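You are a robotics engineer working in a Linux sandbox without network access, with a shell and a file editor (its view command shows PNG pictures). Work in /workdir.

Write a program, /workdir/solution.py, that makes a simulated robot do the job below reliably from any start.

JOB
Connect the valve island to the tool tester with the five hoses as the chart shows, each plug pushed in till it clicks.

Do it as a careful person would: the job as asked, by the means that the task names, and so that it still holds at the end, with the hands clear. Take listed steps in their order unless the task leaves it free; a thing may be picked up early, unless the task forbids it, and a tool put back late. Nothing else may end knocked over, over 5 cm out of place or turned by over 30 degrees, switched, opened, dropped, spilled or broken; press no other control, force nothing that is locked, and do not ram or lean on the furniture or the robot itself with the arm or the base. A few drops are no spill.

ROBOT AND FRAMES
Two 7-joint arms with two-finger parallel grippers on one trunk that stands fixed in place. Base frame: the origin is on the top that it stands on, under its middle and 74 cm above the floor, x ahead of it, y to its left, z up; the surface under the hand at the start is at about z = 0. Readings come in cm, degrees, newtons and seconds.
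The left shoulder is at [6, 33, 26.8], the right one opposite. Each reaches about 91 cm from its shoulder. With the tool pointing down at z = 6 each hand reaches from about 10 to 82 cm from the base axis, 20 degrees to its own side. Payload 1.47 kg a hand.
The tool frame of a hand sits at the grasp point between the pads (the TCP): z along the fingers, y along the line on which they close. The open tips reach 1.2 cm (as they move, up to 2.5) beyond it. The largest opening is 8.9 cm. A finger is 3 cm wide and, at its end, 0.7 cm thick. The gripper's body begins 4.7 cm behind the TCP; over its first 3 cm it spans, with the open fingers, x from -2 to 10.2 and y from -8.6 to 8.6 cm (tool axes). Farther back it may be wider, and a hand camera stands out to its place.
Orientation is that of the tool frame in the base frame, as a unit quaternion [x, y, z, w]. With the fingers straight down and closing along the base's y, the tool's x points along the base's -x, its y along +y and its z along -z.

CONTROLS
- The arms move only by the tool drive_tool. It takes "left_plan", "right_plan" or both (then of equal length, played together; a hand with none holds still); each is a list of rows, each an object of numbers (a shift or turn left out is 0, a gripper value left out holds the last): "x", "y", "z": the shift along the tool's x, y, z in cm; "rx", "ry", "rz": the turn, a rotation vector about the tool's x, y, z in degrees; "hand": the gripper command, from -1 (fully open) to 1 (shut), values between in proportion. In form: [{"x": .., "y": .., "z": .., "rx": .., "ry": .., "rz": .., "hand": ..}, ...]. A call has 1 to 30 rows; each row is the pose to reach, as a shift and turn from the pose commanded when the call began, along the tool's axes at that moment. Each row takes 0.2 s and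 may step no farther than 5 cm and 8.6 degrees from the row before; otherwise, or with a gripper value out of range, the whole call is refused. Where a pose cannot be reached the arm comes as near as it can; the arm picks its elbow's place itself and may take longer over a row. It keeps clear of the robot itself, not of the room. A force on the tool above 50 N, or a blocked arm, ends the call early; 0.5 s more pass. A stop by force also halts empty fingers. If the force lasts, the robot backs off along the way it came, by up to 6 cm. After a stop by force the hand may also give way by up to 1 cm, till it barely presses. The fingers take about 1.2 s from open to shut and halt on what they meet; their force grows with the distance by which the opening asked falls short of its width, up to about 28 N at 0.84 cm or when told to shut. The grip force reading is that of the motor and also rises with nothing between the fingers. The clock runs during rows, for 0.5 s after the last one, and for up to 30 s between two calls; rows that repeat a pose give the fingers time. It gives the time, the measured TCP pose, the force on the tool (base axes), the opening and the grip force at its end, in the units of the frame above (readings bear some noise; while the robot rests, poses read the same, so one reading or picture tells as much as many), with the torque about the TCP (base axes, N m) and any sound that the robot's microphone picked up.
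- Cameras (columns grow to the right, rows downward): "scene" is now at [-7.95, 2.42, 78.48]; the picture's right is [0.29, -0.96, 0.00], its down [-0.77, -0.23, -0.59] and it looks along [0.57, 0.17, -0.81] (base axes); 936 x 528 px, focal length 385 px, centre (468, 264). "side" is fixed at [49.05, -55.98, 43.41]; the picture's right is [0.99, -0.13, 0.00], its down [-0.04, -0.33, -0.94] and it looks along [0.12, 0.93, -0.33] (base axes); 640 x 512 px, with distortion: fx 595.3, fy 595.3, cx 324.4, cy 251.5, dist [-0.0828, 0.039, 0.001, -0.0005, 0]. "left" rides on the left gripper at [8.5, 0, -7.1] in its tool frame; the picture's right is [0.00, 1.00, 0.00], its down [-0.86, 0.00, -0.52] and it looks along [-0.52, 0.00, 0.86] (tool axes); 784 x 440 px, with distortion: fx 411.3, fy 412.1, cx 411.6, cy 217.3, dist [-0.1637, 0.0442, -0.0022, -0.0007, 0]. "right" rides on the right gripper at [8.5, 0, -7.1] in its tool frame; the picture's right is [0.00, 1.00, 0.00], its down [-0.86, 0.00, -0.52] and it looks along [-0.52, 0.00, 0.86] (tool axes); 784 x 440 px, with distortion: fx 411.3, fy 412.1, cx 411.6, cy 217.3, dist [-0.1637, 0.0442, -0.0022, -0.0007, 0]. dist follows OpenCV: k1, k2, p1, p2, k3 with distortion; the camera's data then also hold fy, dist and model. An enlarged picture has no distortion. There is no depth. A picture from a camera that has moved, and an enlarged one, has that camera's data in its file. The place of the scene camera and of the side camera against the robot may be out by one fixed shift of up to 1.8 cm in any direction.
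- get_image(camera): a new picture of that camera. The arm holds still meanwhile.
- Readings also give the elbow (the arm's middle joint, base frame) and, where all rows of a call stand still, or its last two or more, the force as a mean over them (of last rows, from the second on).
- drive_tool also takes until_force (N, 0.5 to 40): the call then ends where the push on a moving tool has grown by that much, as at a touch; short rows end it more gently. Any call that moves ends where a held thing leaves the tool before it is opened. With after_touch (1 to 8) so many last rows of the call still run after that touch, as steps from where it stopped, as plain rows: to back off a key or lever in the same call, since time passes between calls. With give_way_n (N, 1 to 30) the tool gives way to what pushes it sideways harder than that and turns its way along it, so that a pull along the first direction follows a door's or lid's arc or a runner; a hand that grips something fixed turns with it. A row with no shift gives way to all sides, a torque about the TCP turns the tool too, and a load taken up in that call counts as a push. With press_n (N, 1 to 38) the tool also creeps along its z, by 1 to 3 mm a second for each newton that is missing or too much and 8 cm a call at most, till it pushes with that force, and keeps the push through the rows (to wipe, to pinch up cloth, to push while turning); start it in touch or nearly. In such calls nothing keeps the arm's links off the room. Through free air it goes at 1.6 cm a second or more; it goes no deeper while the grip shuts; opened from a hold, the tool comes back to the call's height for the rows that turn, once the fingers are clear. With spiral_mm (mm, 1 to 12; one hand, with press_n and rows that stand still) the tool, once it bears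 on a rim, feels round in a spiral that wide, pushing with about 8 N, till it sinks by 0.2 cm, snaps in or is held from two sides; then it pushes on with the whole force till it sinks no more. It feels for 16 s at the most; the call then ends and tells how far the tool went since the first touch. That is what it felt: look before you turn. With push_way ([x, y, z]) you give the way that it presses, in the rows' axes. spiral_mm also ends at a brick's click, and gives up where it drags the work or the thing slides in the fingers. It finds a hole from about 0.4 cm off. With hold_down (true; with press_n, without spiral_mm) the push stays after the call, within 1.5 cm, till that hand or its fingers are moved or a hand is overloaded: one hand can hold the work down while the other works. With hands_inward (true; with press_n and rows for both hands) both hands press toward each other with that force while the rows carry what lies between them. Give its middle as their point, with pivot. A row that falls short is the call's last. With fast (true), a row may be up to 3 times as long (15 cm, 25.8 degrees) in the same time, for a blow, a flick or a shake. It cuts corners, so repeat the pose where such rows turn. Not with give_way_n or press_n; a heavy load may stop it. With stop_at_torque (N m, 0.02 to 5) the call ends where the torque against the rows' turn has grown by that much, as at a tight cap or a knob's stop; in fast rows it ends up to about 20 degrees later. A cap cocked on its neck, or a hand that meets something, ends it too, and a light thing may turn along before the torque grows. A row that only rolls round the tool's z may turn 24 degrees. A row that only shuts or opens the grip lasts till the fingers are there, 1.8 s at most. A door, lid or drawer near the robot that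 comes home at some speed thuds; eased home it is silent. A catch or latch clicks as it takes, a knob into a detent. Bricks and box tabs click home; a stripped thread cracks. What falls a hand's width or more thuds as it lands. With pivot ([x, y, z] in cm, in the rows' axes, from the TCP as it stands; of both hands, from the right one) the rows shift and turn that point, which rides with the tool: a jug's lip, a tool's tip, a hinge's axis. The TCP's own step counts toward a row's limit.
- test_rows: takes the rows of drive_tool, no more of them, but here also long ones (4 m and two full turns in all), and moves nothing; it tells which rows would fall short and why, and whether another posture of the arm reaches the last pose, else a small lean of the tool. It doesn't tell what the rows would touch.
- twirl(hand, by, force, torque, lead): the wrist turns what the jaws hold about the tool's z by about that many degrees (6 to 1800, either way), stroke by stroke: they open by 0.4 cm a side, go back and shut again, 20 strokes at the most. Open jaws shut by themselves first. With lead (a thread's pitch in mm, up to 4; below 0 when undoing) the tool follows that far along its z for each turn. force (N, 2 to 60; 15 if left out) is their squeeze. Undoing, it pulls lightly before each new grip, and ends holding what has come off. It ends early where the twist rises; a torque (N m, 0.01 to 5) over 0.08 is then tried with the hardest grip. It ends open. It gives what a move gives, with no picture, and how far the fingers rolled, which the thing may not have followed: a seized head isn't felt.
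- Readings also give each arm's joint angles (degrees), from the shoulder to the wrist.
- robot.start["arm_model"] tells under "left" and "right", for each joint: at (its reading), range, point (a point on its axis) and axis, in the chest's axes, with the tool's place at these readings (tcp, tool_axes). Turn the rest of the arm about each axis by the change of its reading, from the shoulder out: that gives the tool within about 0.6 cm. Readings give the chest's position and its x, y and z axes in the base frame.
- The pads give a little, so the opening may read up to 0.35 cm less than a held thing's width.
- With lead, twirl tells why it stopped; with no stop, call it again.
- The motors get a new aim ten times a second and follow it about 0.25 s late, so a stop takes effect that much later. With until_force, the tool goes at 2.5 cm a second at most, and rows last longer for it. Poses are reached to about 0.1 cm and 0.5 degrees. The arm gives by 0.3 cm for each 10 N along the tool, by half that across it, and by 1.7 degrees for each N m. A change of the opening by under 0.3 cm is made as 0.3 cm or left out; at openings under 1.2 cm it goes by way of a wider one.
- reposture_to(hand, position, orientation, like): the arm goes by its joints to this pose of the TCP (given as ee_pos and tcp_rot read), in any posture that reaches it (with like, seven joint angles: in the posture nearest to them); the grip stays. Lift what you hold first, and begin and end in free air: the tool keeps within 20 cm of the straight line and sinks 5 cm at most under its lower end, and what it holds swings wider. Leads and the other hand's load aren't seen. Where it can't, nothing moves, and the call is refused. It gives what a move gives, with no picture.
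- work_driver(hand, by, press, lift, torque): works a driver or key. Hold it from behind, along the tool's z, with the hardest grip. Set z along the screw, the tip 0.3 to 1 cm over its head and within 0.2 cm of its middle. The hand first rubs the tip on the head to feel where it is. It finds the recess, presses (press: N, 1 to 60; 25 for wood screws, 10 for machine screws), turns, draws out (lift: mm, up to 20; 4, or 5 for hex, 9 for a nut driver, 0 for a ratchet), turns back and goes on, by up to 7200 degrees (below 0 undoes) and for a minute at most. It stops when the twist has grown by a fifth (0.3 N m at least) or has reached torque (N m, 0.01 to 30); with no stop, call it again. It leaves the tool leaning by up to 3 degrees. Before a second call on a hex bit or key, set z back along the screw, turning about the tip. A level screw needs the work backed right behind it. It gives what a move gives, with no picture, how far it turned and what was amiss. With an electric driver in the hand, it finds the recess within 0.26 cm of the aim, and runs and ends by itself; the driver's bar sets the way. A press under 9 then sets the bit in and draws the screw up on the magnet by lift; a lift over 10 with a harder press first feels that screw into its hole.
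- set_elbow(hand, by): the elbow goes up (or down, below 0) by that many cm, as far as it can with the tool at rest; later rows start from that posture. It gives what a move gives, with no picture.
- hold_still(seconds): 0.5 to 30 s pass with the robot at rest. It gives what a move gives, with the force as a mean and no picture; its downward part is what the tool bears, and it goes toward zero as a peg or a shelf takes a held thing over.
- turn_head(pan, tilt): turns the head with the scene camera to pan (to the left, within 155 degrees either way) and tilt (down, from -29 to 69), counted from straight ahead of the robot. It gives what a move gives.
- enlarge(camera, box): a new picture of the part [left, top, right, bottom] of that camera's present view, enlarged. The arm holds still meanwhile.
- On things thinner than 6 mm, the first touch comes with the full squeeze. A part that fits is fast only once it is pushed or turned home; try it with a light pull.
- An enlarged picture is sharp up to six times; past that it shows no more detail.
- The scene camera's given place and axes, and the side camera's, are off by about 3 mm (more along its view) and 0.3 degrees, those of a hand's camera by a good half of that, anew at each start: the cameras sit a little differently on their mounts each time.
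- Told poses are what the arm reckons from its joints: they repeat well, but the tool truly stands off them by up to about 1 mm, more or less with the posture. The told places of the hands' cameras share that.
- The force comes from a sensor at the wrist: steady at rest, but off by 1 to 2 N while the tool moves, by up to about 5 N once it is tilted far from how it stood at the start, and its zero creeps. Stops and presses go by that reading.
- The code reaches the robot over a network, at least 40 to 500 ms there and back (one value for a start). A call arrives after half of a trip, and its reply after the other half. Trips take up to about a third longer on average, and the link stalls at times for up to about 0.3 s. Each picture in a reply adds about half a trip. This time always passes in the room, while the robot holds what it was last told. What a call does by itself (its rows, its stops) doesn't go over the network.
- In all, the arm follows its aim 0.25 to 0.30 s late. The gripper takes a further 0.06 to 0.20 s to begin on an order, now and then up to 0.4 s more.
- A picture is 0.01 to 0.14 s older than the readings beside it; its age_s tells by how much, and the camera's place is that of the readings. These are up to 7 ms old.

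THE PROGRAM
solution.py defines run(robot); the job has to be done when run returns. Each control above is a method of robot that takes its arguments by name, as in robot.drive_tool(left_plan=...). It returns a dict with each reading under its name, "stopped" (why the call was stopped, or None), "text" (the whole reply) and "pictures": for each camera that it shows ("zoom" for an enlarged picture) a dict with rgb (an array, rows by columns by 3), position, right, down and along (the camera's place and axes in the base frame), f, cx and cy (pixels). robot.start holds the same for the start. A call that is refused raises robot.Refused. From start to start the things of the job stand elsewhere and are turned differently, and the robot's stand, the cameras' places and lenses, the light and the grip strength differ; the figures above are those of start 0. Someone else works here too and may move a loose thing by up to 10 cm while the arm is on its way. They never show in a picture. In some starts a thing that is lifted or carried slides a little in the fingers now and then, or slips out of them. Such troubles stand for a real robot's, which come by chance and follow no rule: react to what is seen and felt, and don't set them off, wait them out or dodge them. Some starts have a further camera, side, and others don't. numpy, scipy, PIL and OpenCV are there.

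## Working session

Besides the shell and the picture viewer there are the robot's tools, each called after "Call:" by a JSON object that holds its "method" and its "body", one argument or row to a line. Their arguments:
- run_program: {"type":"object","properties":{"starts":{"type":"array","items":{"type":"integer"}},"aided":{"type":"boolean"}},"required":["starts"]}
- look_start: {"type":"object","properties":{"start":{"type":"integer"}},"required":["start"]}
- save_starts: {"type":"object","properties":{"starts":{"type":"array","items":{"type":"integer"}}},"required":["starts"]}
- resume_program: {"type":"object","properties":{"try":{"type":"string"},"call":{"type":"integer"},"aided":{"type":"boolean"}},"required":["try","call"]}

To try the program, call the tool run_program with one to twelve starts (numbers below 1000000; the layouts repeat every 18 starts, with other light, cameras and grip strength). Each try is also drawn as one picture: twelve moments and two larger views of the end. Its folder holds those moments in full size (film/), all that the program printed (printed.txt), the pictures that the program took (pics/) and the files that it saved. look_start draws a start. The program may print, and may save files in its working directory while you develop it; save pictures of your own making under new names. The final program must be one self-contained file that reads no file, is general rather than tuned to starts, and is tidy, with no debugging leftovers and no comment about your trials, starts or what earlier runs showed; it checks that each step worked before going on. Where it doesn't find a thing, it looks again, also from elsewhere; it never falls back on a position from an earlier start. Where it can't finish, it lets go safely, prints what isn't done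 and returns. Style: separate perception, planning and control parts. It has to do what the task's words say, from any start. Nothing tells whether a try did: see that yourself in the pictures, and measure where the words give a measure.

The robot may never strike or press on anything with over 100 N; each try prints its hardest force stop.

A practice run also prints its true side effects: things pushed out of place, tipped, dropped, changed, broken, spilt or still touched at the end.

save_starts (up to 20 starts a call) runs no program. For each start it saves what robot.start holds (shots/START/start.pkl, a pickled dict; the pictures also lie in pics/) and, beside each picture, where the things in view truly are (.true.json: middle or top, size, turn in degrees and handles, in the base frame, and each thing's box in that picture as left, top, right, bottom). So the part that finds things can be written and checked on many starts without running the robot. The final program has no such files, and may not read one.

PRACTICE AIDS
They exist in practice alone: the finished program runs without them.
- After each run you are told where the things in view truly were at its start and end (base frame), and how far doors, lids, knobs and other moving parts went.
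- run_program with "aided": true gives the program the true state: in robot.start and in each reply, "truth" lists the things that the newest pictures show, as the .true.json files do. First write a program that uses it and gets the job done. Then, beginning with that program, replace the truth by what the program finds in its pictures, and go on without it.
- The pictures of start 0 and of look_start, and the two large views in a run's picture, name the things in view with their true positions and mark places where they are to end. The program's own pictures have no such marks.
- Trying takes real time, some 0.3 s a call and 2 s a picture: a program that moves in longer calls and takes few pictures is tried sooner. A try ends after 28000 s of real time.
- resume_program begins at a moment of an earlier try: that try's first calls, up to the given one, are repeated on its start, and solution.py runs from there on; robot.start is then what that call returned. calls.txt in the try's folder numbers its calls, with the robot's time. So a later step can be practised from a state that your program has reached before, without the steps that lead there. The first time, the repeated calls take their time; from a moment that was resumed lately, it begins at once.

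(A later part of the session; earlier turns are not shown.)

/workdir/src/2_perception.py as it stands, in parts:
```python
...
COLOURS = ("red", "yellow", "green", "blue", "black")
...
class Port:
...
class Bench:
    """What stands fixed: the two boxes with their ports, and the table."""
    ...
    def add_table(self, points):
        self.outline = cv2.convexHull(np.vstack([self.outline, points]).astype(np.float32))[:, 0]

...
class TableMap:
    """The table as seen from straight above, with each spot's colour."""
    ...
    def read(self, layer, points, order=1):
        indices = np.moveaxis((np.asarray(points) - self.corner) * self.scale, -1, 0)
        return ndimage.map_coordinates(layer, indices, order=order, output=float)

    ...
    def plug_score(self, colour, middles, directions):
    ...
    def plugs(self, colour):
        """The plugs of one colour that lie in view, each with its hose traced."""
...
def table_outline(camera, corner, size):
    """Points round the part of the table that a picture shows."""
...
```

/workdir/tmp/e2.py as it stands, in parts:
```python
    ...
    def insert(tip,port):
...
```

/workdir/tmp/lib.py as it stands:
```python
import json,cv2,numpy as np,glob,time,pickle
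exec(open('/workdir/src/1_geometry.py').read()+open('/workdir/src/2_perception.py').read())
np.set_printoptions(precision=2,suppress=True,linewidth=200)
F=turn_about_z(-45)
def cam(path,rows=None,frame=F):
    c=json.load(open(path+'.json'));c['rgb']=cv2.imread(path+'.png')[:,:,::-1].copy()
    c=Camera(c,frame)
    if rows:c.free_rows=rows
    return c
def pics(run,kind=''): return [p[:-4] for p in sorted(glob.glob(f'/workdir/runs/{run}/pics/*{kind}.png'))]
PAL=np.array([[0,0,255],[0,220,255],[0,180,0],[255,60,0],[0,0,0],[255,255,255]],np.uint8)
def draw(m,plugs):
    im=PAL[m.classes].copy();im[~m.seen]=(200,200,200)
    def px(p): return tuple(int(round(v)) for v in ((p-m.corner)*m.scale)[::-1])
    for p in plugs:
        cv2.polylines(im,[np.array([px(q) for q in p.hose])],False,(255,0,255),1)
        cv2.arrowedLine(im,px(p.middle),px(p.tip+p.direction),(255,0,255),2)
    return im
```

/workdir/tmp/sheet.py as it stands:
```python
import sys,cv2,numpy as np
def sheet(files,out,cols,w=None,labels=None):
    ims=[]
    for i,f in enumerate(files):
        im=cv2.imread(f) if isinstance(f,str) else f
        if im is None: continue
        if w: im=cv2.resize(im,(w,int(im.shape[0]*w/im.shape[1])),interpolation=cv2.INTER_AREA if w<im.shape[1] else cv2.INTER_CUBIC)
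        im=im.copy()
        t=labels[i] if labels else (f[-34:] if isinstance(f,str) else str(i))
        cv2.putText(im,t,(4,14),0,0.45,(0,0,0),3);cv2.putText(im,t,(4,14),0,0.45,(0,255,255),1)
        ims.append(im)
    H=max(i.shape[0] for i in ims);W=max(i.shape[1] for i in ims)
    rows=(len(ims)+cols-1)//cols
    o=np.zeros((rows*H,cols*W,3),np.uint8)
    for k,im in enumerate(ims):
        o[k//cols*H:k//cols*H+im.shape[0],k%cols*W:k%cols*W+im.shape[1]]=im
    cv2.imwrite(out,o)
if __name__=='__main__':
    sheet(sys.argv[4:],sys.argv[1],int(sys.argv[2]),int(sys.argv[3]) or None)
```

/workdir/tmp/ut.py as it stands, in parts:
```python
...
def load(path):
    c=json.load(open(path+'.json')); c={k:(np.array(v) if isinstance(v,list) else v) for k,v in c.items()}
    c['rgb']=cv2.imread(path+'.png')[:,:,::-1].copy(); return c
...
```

View /workdir/runs/011_start4/film.png

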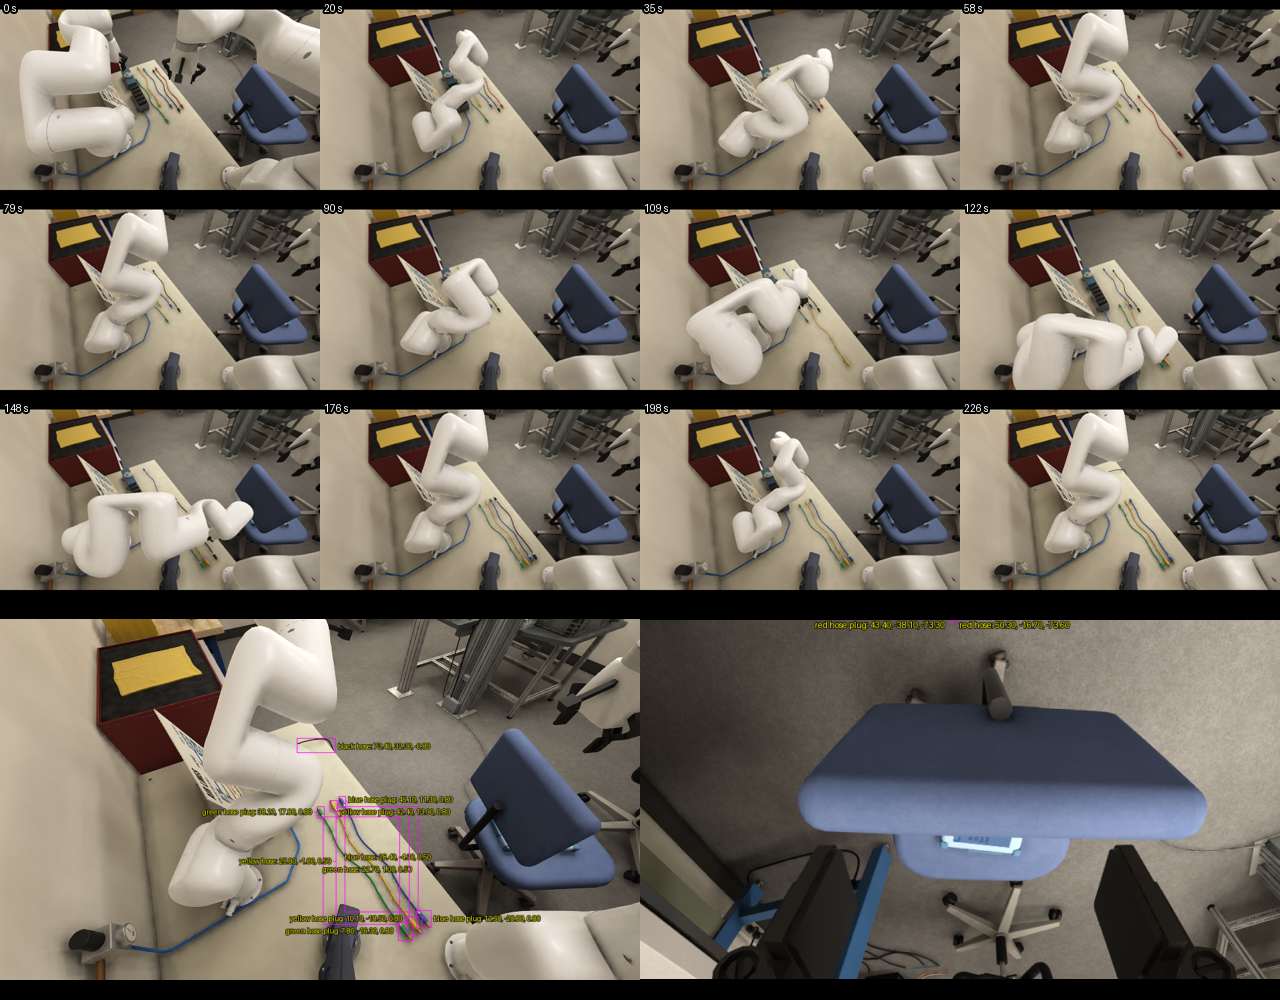

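```bash
cd /workdir && ls runs/011_start4/pics/*left.png | xargs -n1 basename | tr '\n' ' '; sed -n '/^2[3-9] /,$p' runs/011_start4/log.txt | sed -n '1,40p' | cut -c1-190
```

```text
000_left.png 006_left.png 008_left.png 011_left.png 013_left.png 025_left.png 028_left.png 031_left.png 045_left.png 047_left.png 061_left.png 063_left.png 078_left.png 080_left.png 094_left.png 097_left.png 110_left.png 113_left.png 126_left.png 129_left.png 132_left.png 134_left.png 166_left.png 170_left.png 173_left.png 23 31.2 travel<survey<step p [22.93 55.37 41.58] h0 F [-0.07 -0.07  0.2 ] w 2.4 q [78, 41, -108, 84, 49, 102, -64]
24 get_image look<survey<step<work
   plugs red [([28.93, 32.12], -92, 104, 0.0), ([30.81, 77.64], 87, 104, 0.0)]
   plugs yellow [([16.46, 86.66], 89, 103, 0.0), ([15.06, 41.28], -92, 104, 0.0)]
   plugs green [([13.43, 27.18], -85, 103, 0.0), ([9.33, 72.37], 96, 103, 0.0)]
   plugs blue [([21.83, 36.23], -88, 104, 0.0), ([20.41, 81.82], 92, 104, 0.0)]
   plugs black [([25.13, 30.43], -93, 104, 0.0), ([27.29, 75.85], 87, 104, 0.0)]
   lanes {'green': 13.1, 'yellow': 17.9, 'blue': 22.7, 'black': 27.5, 'red': 32.3}
## take red [29.16 40.12] reach 10.7 h 92 open 2.0
25 35.3 travel<look_again<g p [29.19 40.12 12.52] h92 F [0.07 0.07 0.1 ] w 2.4 q [98, 44, -79, 115, 49, 65, 43]
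26 get_image look<look_again<g<take
   again [-0.3  -0.21] dh -1.0
27 37.3 follow<take<g p [28.82 39.91  9.95] h91 F [-0.14 -0.    0.2 ] w 1.98 q [97, 45, -76, 117, 51, 61, 41]
28 39.4 follow<touch_down<take p [28.93 39.82  4.1 ] h91 F [-0.14 -0.   -0.2 ] w 1.98 q [93, 49, -68, 118, 58, 56, 38]
29 41.8 nudge<touch_down<take p [28.94 39.86  2.53] h91 F [-0.49 -0.35  0.7 ] w 1.98 q  stopped in row 8 (left hand): the force on the tool changed by as much as was asked; the commanded pos
30 43.6 nudge<touch_down<take p [28.83 39.9   2.63] h91 F [-0.14 -0.   -0.1 ] w 1.98 q 
31 45.1 nudge<grip<close_on p [28.83 39.9   2.62] h91 F [-0.21 -0.03 -0.08] w 0.58 q 
32 49.0 follow<stage_one<step p [30.02  2.06  6.56] h90 F [ 0.28  0.14 -0.1 ] w 0.58 q [126, 52, -66, 103, 55, 63, 83]
33 51.1 nudge<lay_down<stage_one p [30.01  1.98  2.94] h90 F [-0.    0.14  0.2 ] w 0.58 q 
34 52.5 nudge<grip<lay_down p [30.01  1.99  2.95] h90 F [-0.05  0.08  0.09] w 1.95 q 
35 54.0 follow<rise<survey p [29.96  1.94 13.98] h90 F [-0.28 -0.57  0.  ] w 1.95 q [127, 44, -70, 101, 45, 67, 88]
36 57.9 travel<survey<step p [22.92 55.4  41.54] h-0 F [-0.14 -0.28  0.4 ] w 1.95 q [78, 41, -108, 84, 50, 102, -65]
37 get_image look<survey<step<work
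   plugs red [([31.59, 39.48], 89, 71, 0.0), ([17.83, 98.16], -85, 9, 0.0)]
   plugs yellow [([15.03, 41.3], -92, 104, 0.0), ([16.43, 86.76], 88, 104, 0.0)]
   plugs green [([13.41, 27.18], -85, 103, 0.0), ([9.29, 72.35], 96, 103, 0.0)]
   plugs blue [([21.81, 36.28], -88, 104, 0.0), ([20.36, 81.86], 92, 104, 0.0)]
   plugs black [([25.11, 30.4], -93, 103, 0.0), ([27.21, 75.85], 87, 104, 0.0)]
## take red [31.69 31.48] reach 10.7 h -86 open 2.0
38 61.1 travel<look_again<g p [31.68 31.48 12.49] h-85 F [ 0.   -0.14  0.3 ] w 1.95 q [103, 36, -71, 113, 40, 60, -118]
39 get_image look<look_again<g<take
   again [-0.23  0.16] dh -0.8
40 62.5 follow<take<g p [31.5  31.66 10.04] h-86 F [-0.    0.14  0.2 ] w 1.95 q [100, 37, -68, 115, 43, 56, -120]
41 63.8 follow<touch_down<take p [31.47 31.67  3.96] h-86 F [-0.    0.14  0.2 ] w 1.95 q [96, 43, -60, 116, 49, 50, -124]
42 66.1 nudge<touch_down<take p [31.47 31.64  2.53] h-86 F [-0.21  0.07  0.7 ] w 1.95 q  stopped in row 8 (left hand): the force on the tool changed by as much as was asked; the commanded po
43 67.0 nudge<touch_down<take p [31.49 31.64  2.63] h-86 F [0.07 0.07 0.1 ] w 1.95 q 
44 68.5 nudge<grip<close_on p [31.49 31.64  2.63] h-86 F [0.12 0.12 0.07] w 0.58 q 
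45 71.8 follow<stage_one<step p [29.92  2.08  6.63] h-90 F [0.07 0.35 0.  ] w 0.58 q [121, 45, -58, 105, 46, 56, -91]
46 74.0 nudge<lay_down<stage_one p [29.97  2.11  2.95] h-90 F [-0.14  0.42 -0.1 ] w 0.58 q 
47 75.3 nudge<grip<lay_down p [29.96  2.1   2.96] h-90 F [-0.11  0.36  0.  ] w 1.95 q 
```

```bash
cd /workdir && python3 tmp/sheet.py tmp/s.jpg 2 784 runs/011_start4/pics/{045,126,129,134,166,170}_left.png
```

```text
(no output)
```

View /workdir/tmp/s.jpg

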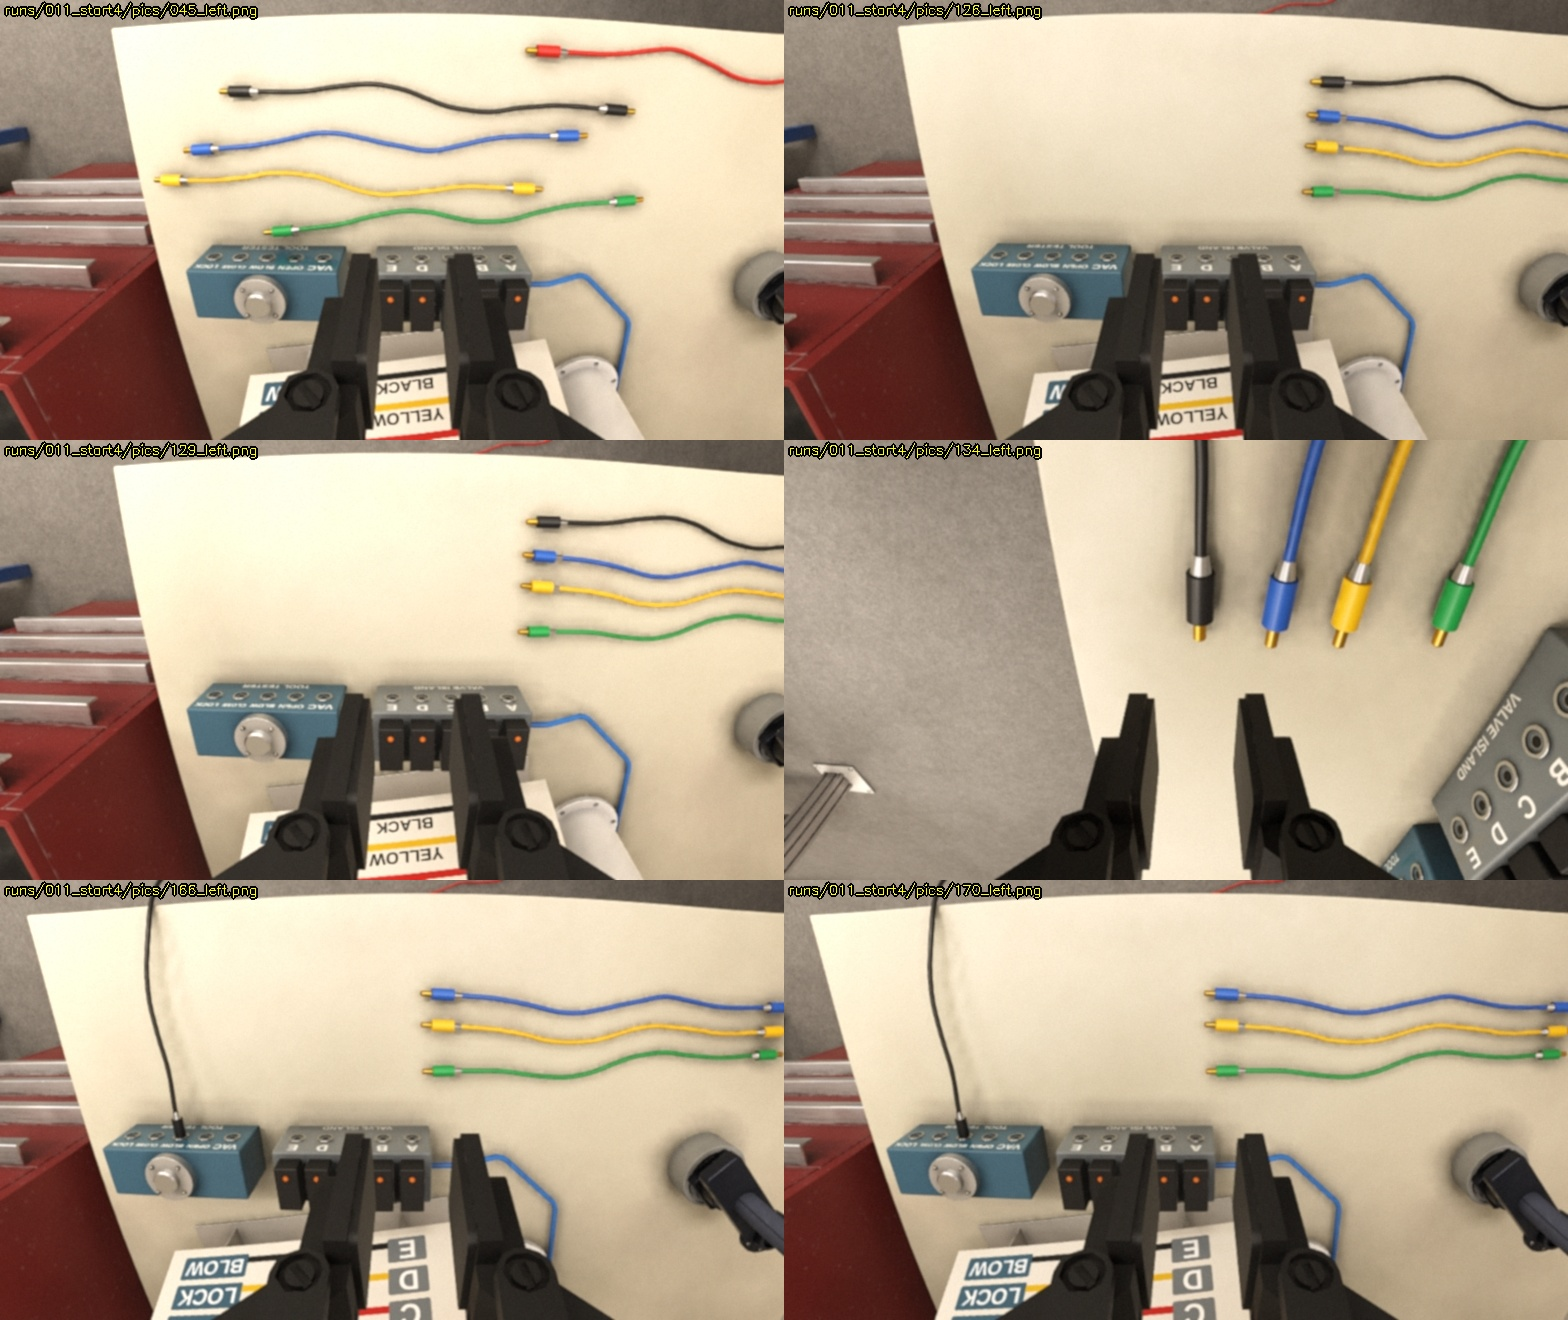

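```bash
cd /workdir && ls runs/ | tr '\n' ' '; ls runs/011_start4/film; ls runs/003_start0/film runs/005_start0/film 2>/dev/null | tr '\n' ' '; sed -n '/^## connect black/,$p' runs/011_start4/log.txt | cut -c1-150 | head -48
```

```text
002_start0 003_start0 004_start0 005_start0 006_start10 006_start13 006_start16 006_start2 006_start21 006_start23 006_start4 006_start8 007_start0 008_start0 008_start1 008_start2 008_start3 008_start4 008_start5 008_start6 008_start7 008_start8 009_start4 009_start8 010_start0 010_start4 011_start0 011_start4 00_0s.png
01_20s.png
02_35s.png
03_58s.png
04_79s.png
05_90s.png
06_109s.png
07_122s.png
08_148s.png
09_176s.png
10_198s.png
11_226s.png
runs/003_start0/film: 00_0s.png 01_7s.png 02_13s.png 03_19s.png 04_26s.png 05_35s.png 06_41s.png 07_48s.png 08_54s.png 09_60s.png 10_63s.png 11_64s.png  runs/005_start0/film: 00_38s.png 01_44s.png 02_50s.png 03_61s.png 04_67s.png 05_73s.png 06_78s.png 07_83s.png 08_89s.png 09_99s.png 10_109s.png 11_109s.png ## connect black 7 [ 6.96 73.53  4.22]
## take black [28.07 38.53] reach 3.5 h -89 open 2.6
109 185.2 travel<look_again<g p [28.09 38.22 12.68] h-89 F [0.28 0.   0.5 ] w 2.37 q [103, 28, -73, 122, 26, 49, -118]
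110 get_image look<look_again<g<take
   plugs black [([27.75, 39.3], 89, 13, 0.0)]
   again [-0.33 -0.07] dh -2.0
111 187.2 follow<take<g p [27.74 38.09 10.21] h-91 F [-0.07  0.07  0.4 ] w 2.62 q [101, 29, -69, 125, 27, 45, -120]
112 188.5 follow<touch_down<take p [27.74 38.04  4.16] h-91 F [-0.07 -0.21  0.5 ] w 2.62 q [92, 35, -58, 125, 36, 38, -125]
113 190.8 nudge<touch_down<take p [27.73 38.11  2.68] h-91 F [-0.    0.14  1.  ] w 2.69 q  stopped in row 8 (left hand): the force on the tool changed
114 191.7 nudge<touch_down<take p [27.7  38.07  2.8 ] h-91 F [0.07 0.07 0.3 ] w 2.62 q 
115 193.2 nudge<grip<close_on p [27.7  38.07  2.8 ] h-91 F [0.13 0.06 0.31] w 1.44 q 
   tip [-3.57 -0.    2.59]
116 enlarge zoom<see_tip<g<connect
   held tip -3.8000000000000362
117 194.8 follow<carry<connect p [27.75 38.13 10.  ] h-91 F [ 0.14  0.   -0.1 ] w 1.44 q [100, 28, -68, 125, 27, 44, -121]
118 196.3 travel<carry<connect p [27.71 54.13 10.01] h-73 F [ 0.   0.  -0.2] w 1.44 q [81, 59, -79, 108, 57, 66, -136]
119 198.3 travel<carry<connect p [14.83 73.52  9.99] h0 F [ 0.49  0.07 -0.3 ] w 1.44 q [45, 64, -77, 91, 56, 78, -83]
   tip [-3.57 -0.    2.59]
120 enlarge zoom<see_tip<g<connect
   held tip -3.960000000000033
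121 199.8 follow<connect<g p [12.51 73.56  6.33] h-0 F [ 0.49  0.49 -0.3 ] w 1.44 q [45, 65, -74, 96, 58, 73, -87]
122 200.8 follow<connect<g p [11.43 73.54  6.21] h-0 F [ 0.78  0.21 -0.1 ] w 1.44 q [46, 65, -75, 98, 59, 73, -88]
123 202.1 nudge<push_home<g p [10.73 73.52  6.25] h-0 F [ 0.49  0.21 -0.5 ] w 1.44 q 
124 203.2 nudge<push_home<g p [10.54 73.46  6.23] h-0 F [ 2.19 -0.78  0.  ] w 1.44 q 
125 204.3 nudge<push_home<g p [10.39 73.45  6.25] h-0 F [ 4.74 -0.78  0.1 ] w 1.44 q 
126 205.4 nudge<push_home<g p [10.29 73.42  6.26] h-0 F [ 7.35 -0.42 -0.5 ] w 1.44 q 
127 206.6 nudge<push_home<g p [10.01 73.48  6.24] h-0 F [ 7.85 -1.06  1.  ] w 1.44 q 
128 207.7 nudge<push_home<g p [ 9.91 73.43  6.27] h-1 F [10.75 -0.28  0.9 ] w 1.44 q 
129 208.8 nudge<push_home<g p [ 9.86 73.41  6.26] h-1 F [13.65  0.21  1.8 ] w 1.44 q 
130 209.9 nudge<push_home<g p [ 9.8  73.4   6.28] h-1 F [16.48  1.2   1.4 ] w 1.44 q 
131 211.0 nudge<push_home<g p [ 9.36 73.41  6.27] h-1 F [14.57  1.27  0.8 ] w 1.44 q  heard: snap
132 212.1 nudge<unload<push_home p [ 9.38 73.45  6.24] h-0 F [ 5.73 -0.49  0.9 ] w 1.44 q 
133 213.0 nudge<unload<push_home p [ 9.38 73.46  6.23] h-0 F [ 2.83 -0.99 -0.1 ] w 1.44 q 
   pushed True [-1.47 -0.07 -0.06]
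134 213.9 nudge<holds_fast<connect p [ 9.41 73.5   6.21] h0 F [-2.4  -0.85 -0.4 ] w 1.44 q 
135 214.8 nudge<holds_fast<connect p [ 9.41 73.49  6.21] h-0 F [ 0.35 -0.49  0.  ] w 1.44 q 
136 216.3 nudge<grip<connect p [ 9.4  73.5   6.21] h-0 F [ 0.22  0.12 -0.05] w 2.3 q 
## connected 7 aim error [-0.17 -0.07 -0.06]
137 217.7 follow<rise<survey p [ 9.36 73.47 14.04] h0 F [0.28 0.28 0.1 ] w 2.3 q [48, 60, -83, 99, 52, 79, -89]
138 219.7 travel<survey<step p [22.93 43.34 41.55] h-0 F [-0.07  0.21  0.1 ] w 2.3 q [106, 44, -122, 97, 47, 101, -56]
139 get_image look<survey<step<work
   plugs red []
   plugs yellow [([20.41, 39.57], 87, 101, 0.0)]
   plugs green [([14.66, 39.17], 90, 100, 0.0)]
   plugs blue [([24.11, 39.47], 87, 101, 0.0)]
   plugs black []
   SETBACK no loose plug is in view
140 221.7 nudge<grip<recover p [22.95 43.37 41.52] h-0 F [-0.05  0.23  0.26] w 2.3 q 
```

```bash
cd /workdir && python3 - <<'E'
import cv2,sys
sys.path.insert(0,'tmp')
from sheet import sheet
fs=['runs/011_start4/film/10_198s.png','runs/011_start4/film/11_226s.png']+['runs/005_start0/film/'+f for f in ['03_61s.png','05_73s.png','07_83s.png','10_109s.png']]
ims=[cv2.imread(f)[60:480,250:750] for f in fs]
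sheet(ims,'tmp/s.jpg',3,500,labels=fs)
E
ls runs/005_start0/pics runs/004_start0/pics runs/003_start0/pics| grep png | tr '\n' ' '
```

```text
000_left.png 000_right.png 000_scene.png 000_side.png 012_left.png 017_left.png 019_left.png 023_left.png 024_side.png 025_right.png 028_left.png 041_left.png 044_left.png 047_left.png 048_side.png 049_right.png 051_left.png 052_scene.png 029_left.png 064_left.png 076_left.png 030_left.png 094_left.png 
```

View /workdir/tmp/s.jpg

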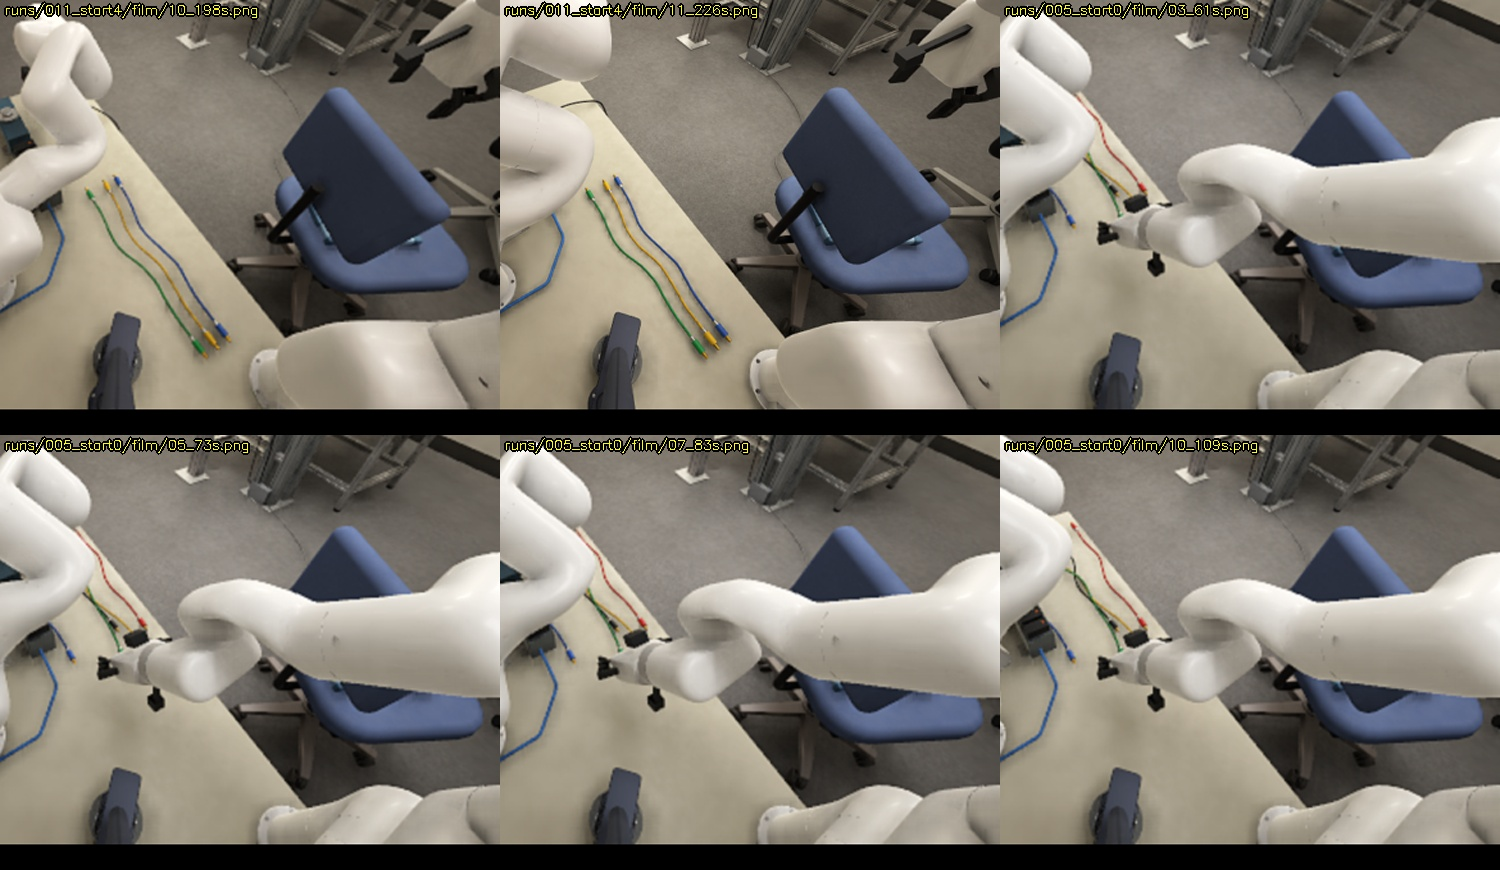

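```bash
cd /workdir && ls shots/0 shots/0/pics | tr '\n' ' '; python3 - <<'E'
import json,glob,numpy as np
exec(open('tmp/lib.py').read())
for s in range(18):
    T={}
    for f in glob.glob(f'shots/{s}/pics/*.true.json'):
        d=json.load(open(f))
        d=d if isinstance(d,list) else d.get('things',d)
        for t in d:
            T[(t['name'],tuple(t.get('middle',t.get('top'))))]=t
    P={}
    for (n,m),t in T.items():
        if 'plug' in n: P.setdefault(n.split()[0],[]).append((np.array(m)@F)[:2])
        if 'chart' in n: ch=(np.array(m)@F)[:2]
    out=[]
    for c,v in sorted(P.items(),key=lambda kv:np.mean([p[0] for p in kv[1]])):
        v=sorted(v,key=lambda p:p[1]); out.append(c[:3]+' '+' '.join('(%.0f,%.0f)'%tuple(p) for p in v))
    print(s,'chart y %.0f |'%ch[1],' | '.join(out))
E
```

```text
shots/0: pics start.pkl  shots/0/pics: 000_left.json 000_left.png 000_left.true.json 000_right.json 000_right.png 000_right.true.json 000_scene.json 000_scene.png 000_scene.true.json 000_side.json 000_side.png 000_side.true.json Traceback (most recent call last):
  File "<stdin>", line 9, in <module>
TypeError: 'NoneType' object is not iterable
```

```bash
cd /workdir && head -c 600 shots/0/pics/000_scene.true.json; cat > tmp/lay.py <<'E'
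exec(open('tmp/lib.py').read())
for s in range(18):
    T={}
    for f in glob.glob(f'shots/{s}/pics/*.true.json'):
        d=json.load(open(f))
        d=d if isinstance(d,list) else d.get('things',d)
        for t in d:
            m=t.get('middle') or t.get('top') or t.get('position')
            if m is None: m=[v for k,v in t.items() if isinstance(v,list) and len(v)==3][0]
            T[(t['name'],tuple(m))]=t
    P={}
    for (n,m),t in T.items():
        if 'plug' in n: P.setdefault(n.split()[0],[]).append((np.array(m)@F)[:2])
        if 'chart' in n: ch=(np.array(m)@F)[:2]
    out=[]
    for c,v in sorted(P.items(),key=lambda kv:np.mean([p[0] for p in kv[1]])):
        v=sorted(v,key=lambda p:p[1]); out.append(c[:3]+' '+' '.join('(%.0f,%.0f)'%tuple(p) for p in v))
    print(s,'ch %.0f|'%ch[1],'|'.join(out))
E
python3 tmp/lay.py
```

```text
{"time_s": 0.0, "things": [{"name": "blue hose", "centre": [48.4, 36.0, 0.4], "corners": [[33.9, 21.3, 0.7], [63.3, 50.3, 0.7], [63.3, 50.3, 0.7], [33.9, 21.3, 0.7]], "top_z": 0.7, "box": [379, 194, 443, 304]}, {"name": "blue hose plug", "centre": [32.3, 19.8, 0.7], "size": [1.4, 1.4, 4.9], "yaw": 134.0, "tilt": 90, "foot_top_z": [0.0, 1.4], "box": [441, 303, 452, 322]}, {"name": "blue hose plug", "centre": [65.0, 51.7, 0.7], "size": [1.4, 1.4, 4.9], "yaw": 130.0, "tilt": 90, "foot_top_z": [0.0, 1.5], "box": [374, 183, 382, 195]}, {"name": "green hose", "centre": [46.1, 23.0, 0.4], "corners": 0 ch 60| blu (9,37) (9,83)|gre (21,27) (14,72)|yel (27,33) (17,77)|bla (19,40) (25,85)|red (31,37) (33,82)
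1 ch 62| yel (9,41) (11,87)|gre (13,28) (8,73)|bla (30,42) (22,86)|blu (20,32) (35,75)|red (32,41) (30,87)
2 ch 57| blu (11,23) (11,69)|gre (17,21) (15,67)|yel (25,25) (23,70)|bla (29,32) (26,78)|red (33,35) (33,80)
3 ch 66| yel (8,27) (8,73)|gre (12,42) (11,87)|blu (21,40) (21,85)|bla (29,38) (26,83)|red (30,31) (31,77)
4 ch 57| gre (13,27) (9,72)|yel (15,41) (16,87)|blu (21,36) (20,82)|bla (25,30) (27,76)|red (29,32) (30,78)
5 ch 61| gre (13,39) (12,85)|blu (21,32) (8,76)|yel (15,39) (15,85)|bla (25,38) (23,84)|red (31,36) (28,81)
6 ch 61| yel (15,26) (8,71)|gre (11,38) (13,83)|blu (21,40) (21,86)|bla (25,39) (25,85)|red (29,33) (33,78)
7 ch 60| gre (14,38) (15,83)|yel (21,43) (9,87)|blu (22,36) (21,82)|bla (26,37) (24,83)|red (31,39) (29,84)
8 ch 55| gre (9,39) (11,85)|yel (17,36) (16,82)|red (27,32) (9,73)|blu (21,39) (21,85)|bla (31,40) (28,86)
9 ch 60| gre (13,40) (10,85)|yel (19,28) (8,72)|bla (20,39) (27,84)|blu (29,30) (19,74)|red (33,26) (33,72)
10 ch 59| gre (10,38) (13,83)|yel (28,32) (15,76)|blu (22,31) (22,77)|bla (24,39) (23,85)|red (32,41) (33,86)
11 ch 58| gre (11,37) (8,83)|yel (16,41) (18,87)|blu (20,32) (20,78)|bla (27,35) (26,80)|red (31,30) (30,76)
12 ch 62| gre (10,26) (8,71)|yel (10,41) (18,86)|blu (20,33) (20,79)|bla (24,37) (23,83)|red (31,35) (32,80)
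13 ch 63| blu (21,34) (8,77)|gre (14,29) (16,74)|yel (14,35) (19,80)|bla (25,39) (25,85)|red (28,39) (28,85)
14 ch 60| yel (11,30) (8,76)|gre (17,31) (13,77)|blu (20,36) (21,82)|bla (28,30) (26,75)|red (32,38) (30,83)
15 ch 65| gre (9,37) (8,82)|yel (11,31) (17,77)|blu (21,39) (21,85)|red (22,30) (30,75)|bla (30,30) (23,75)
16 ch 59| gre (6,42) (14,88)|blu (17,37) (9,81)|yel (19,47) (21,93)|bla (26,35) (24,80)|red (30,33) (32,79)
17 ch 65| gre (13,42) (8,87)|blu (20,29) (8,73)|yel (15,32) (15,78)|bla (25,41) (25,87)|red (28,33) (28,78)
```

```bash
cd /workdir && cat > tmp/t_map.py <<'E'
exec(open('tmp/lib.py').read())
import sys
sys.path.insert(0,'tmp');from sheet import sheet
def bench_at(first,face=6.9):
    return Bench([[Port(np.array([face,first+o+3.6*i,4.25])) for i in range(5)] for o in (0,23)])
def survey(bench,path):
    c=cam(path,250);y=c.position[1]
    corner,size=np.array([bench.face-6,y-46]),(42,96)
    bench.add_table(table_outline(c,corner,size))
    t=TableMap(c,bench,corner,size,10)
    return t,[p for k in range(5) for p in t.plugs(k)]
if __name__=='__main__':
    b=bench_at(float(sys.argv[1]));ims=[]
    for path in sys.argv[2:]:
        t,P=survey(b,path[:-4] if path.endswith('.png') else path)
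        im=draw(t,P);cv2.polylines(im,[np.int32(((b.outline-t.corner)*t.scale)[:,::-1])],True,(255,128,0),1);ims.append(im)
        for p in P: print(COLOURS[p.colour],p.middle,round(float(t.plug_score(p.colour,p.middle,p.direction)),2),len(p.hose),end='; ')
        print()
    sheet(ims,'tmp/s.jpg',2 if len(ims)>1 else 1,800)
E
python3 tmp/t_map.py 43.3 runs/011_start4/pics/{028,045,126,166}_left
```

```text
red [28.93 32.19] 1.14 104; red [30.83 77.6 ] 1.02 104; yellow [16.47 86.72] 1.1 103; yellow [15.05 41.42] 1.06 103; green [13.43 27.18] 1.0 103; green [ 9.33 72.47] 0.96 103; blue [21.83 36.3 ] 1.12 103; blue [20.43 81.82] 1.02 104; black [25.13 30.4 ] 1.11 104; black [27.28 75.82] 0.96 104; 
red [31.6  39.53] 1.21 71; red [17.85 98.15] 0.76 9; yellow [15.03 41.29] 1.21 104; yellow [16.4 86.7] 1.12 103; green [13.4  27.21] 0.97 103; green [ 9.3 72.3] 0.95 103; blue [21.8  36.26] 1.1 103; blue [20.37 81.89] 1.02 104; black [25.13 30.38] 1.08 104; black [27.19 75.78] 1.0 104; 
red [17.85 98.48] 0.76 8; yellow [20.35 39.47] 1.28 71; green [14.65 39.23] 1.08 71; blue [24.07 39.48] 1.19 71; black [28.05 39.38] 1.22 71; 
yellow [20.4  39.58] 1.24 101; green [14.67 39.21] 1.04 101; blue [24.13 39.48] 1.06 101; 
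```

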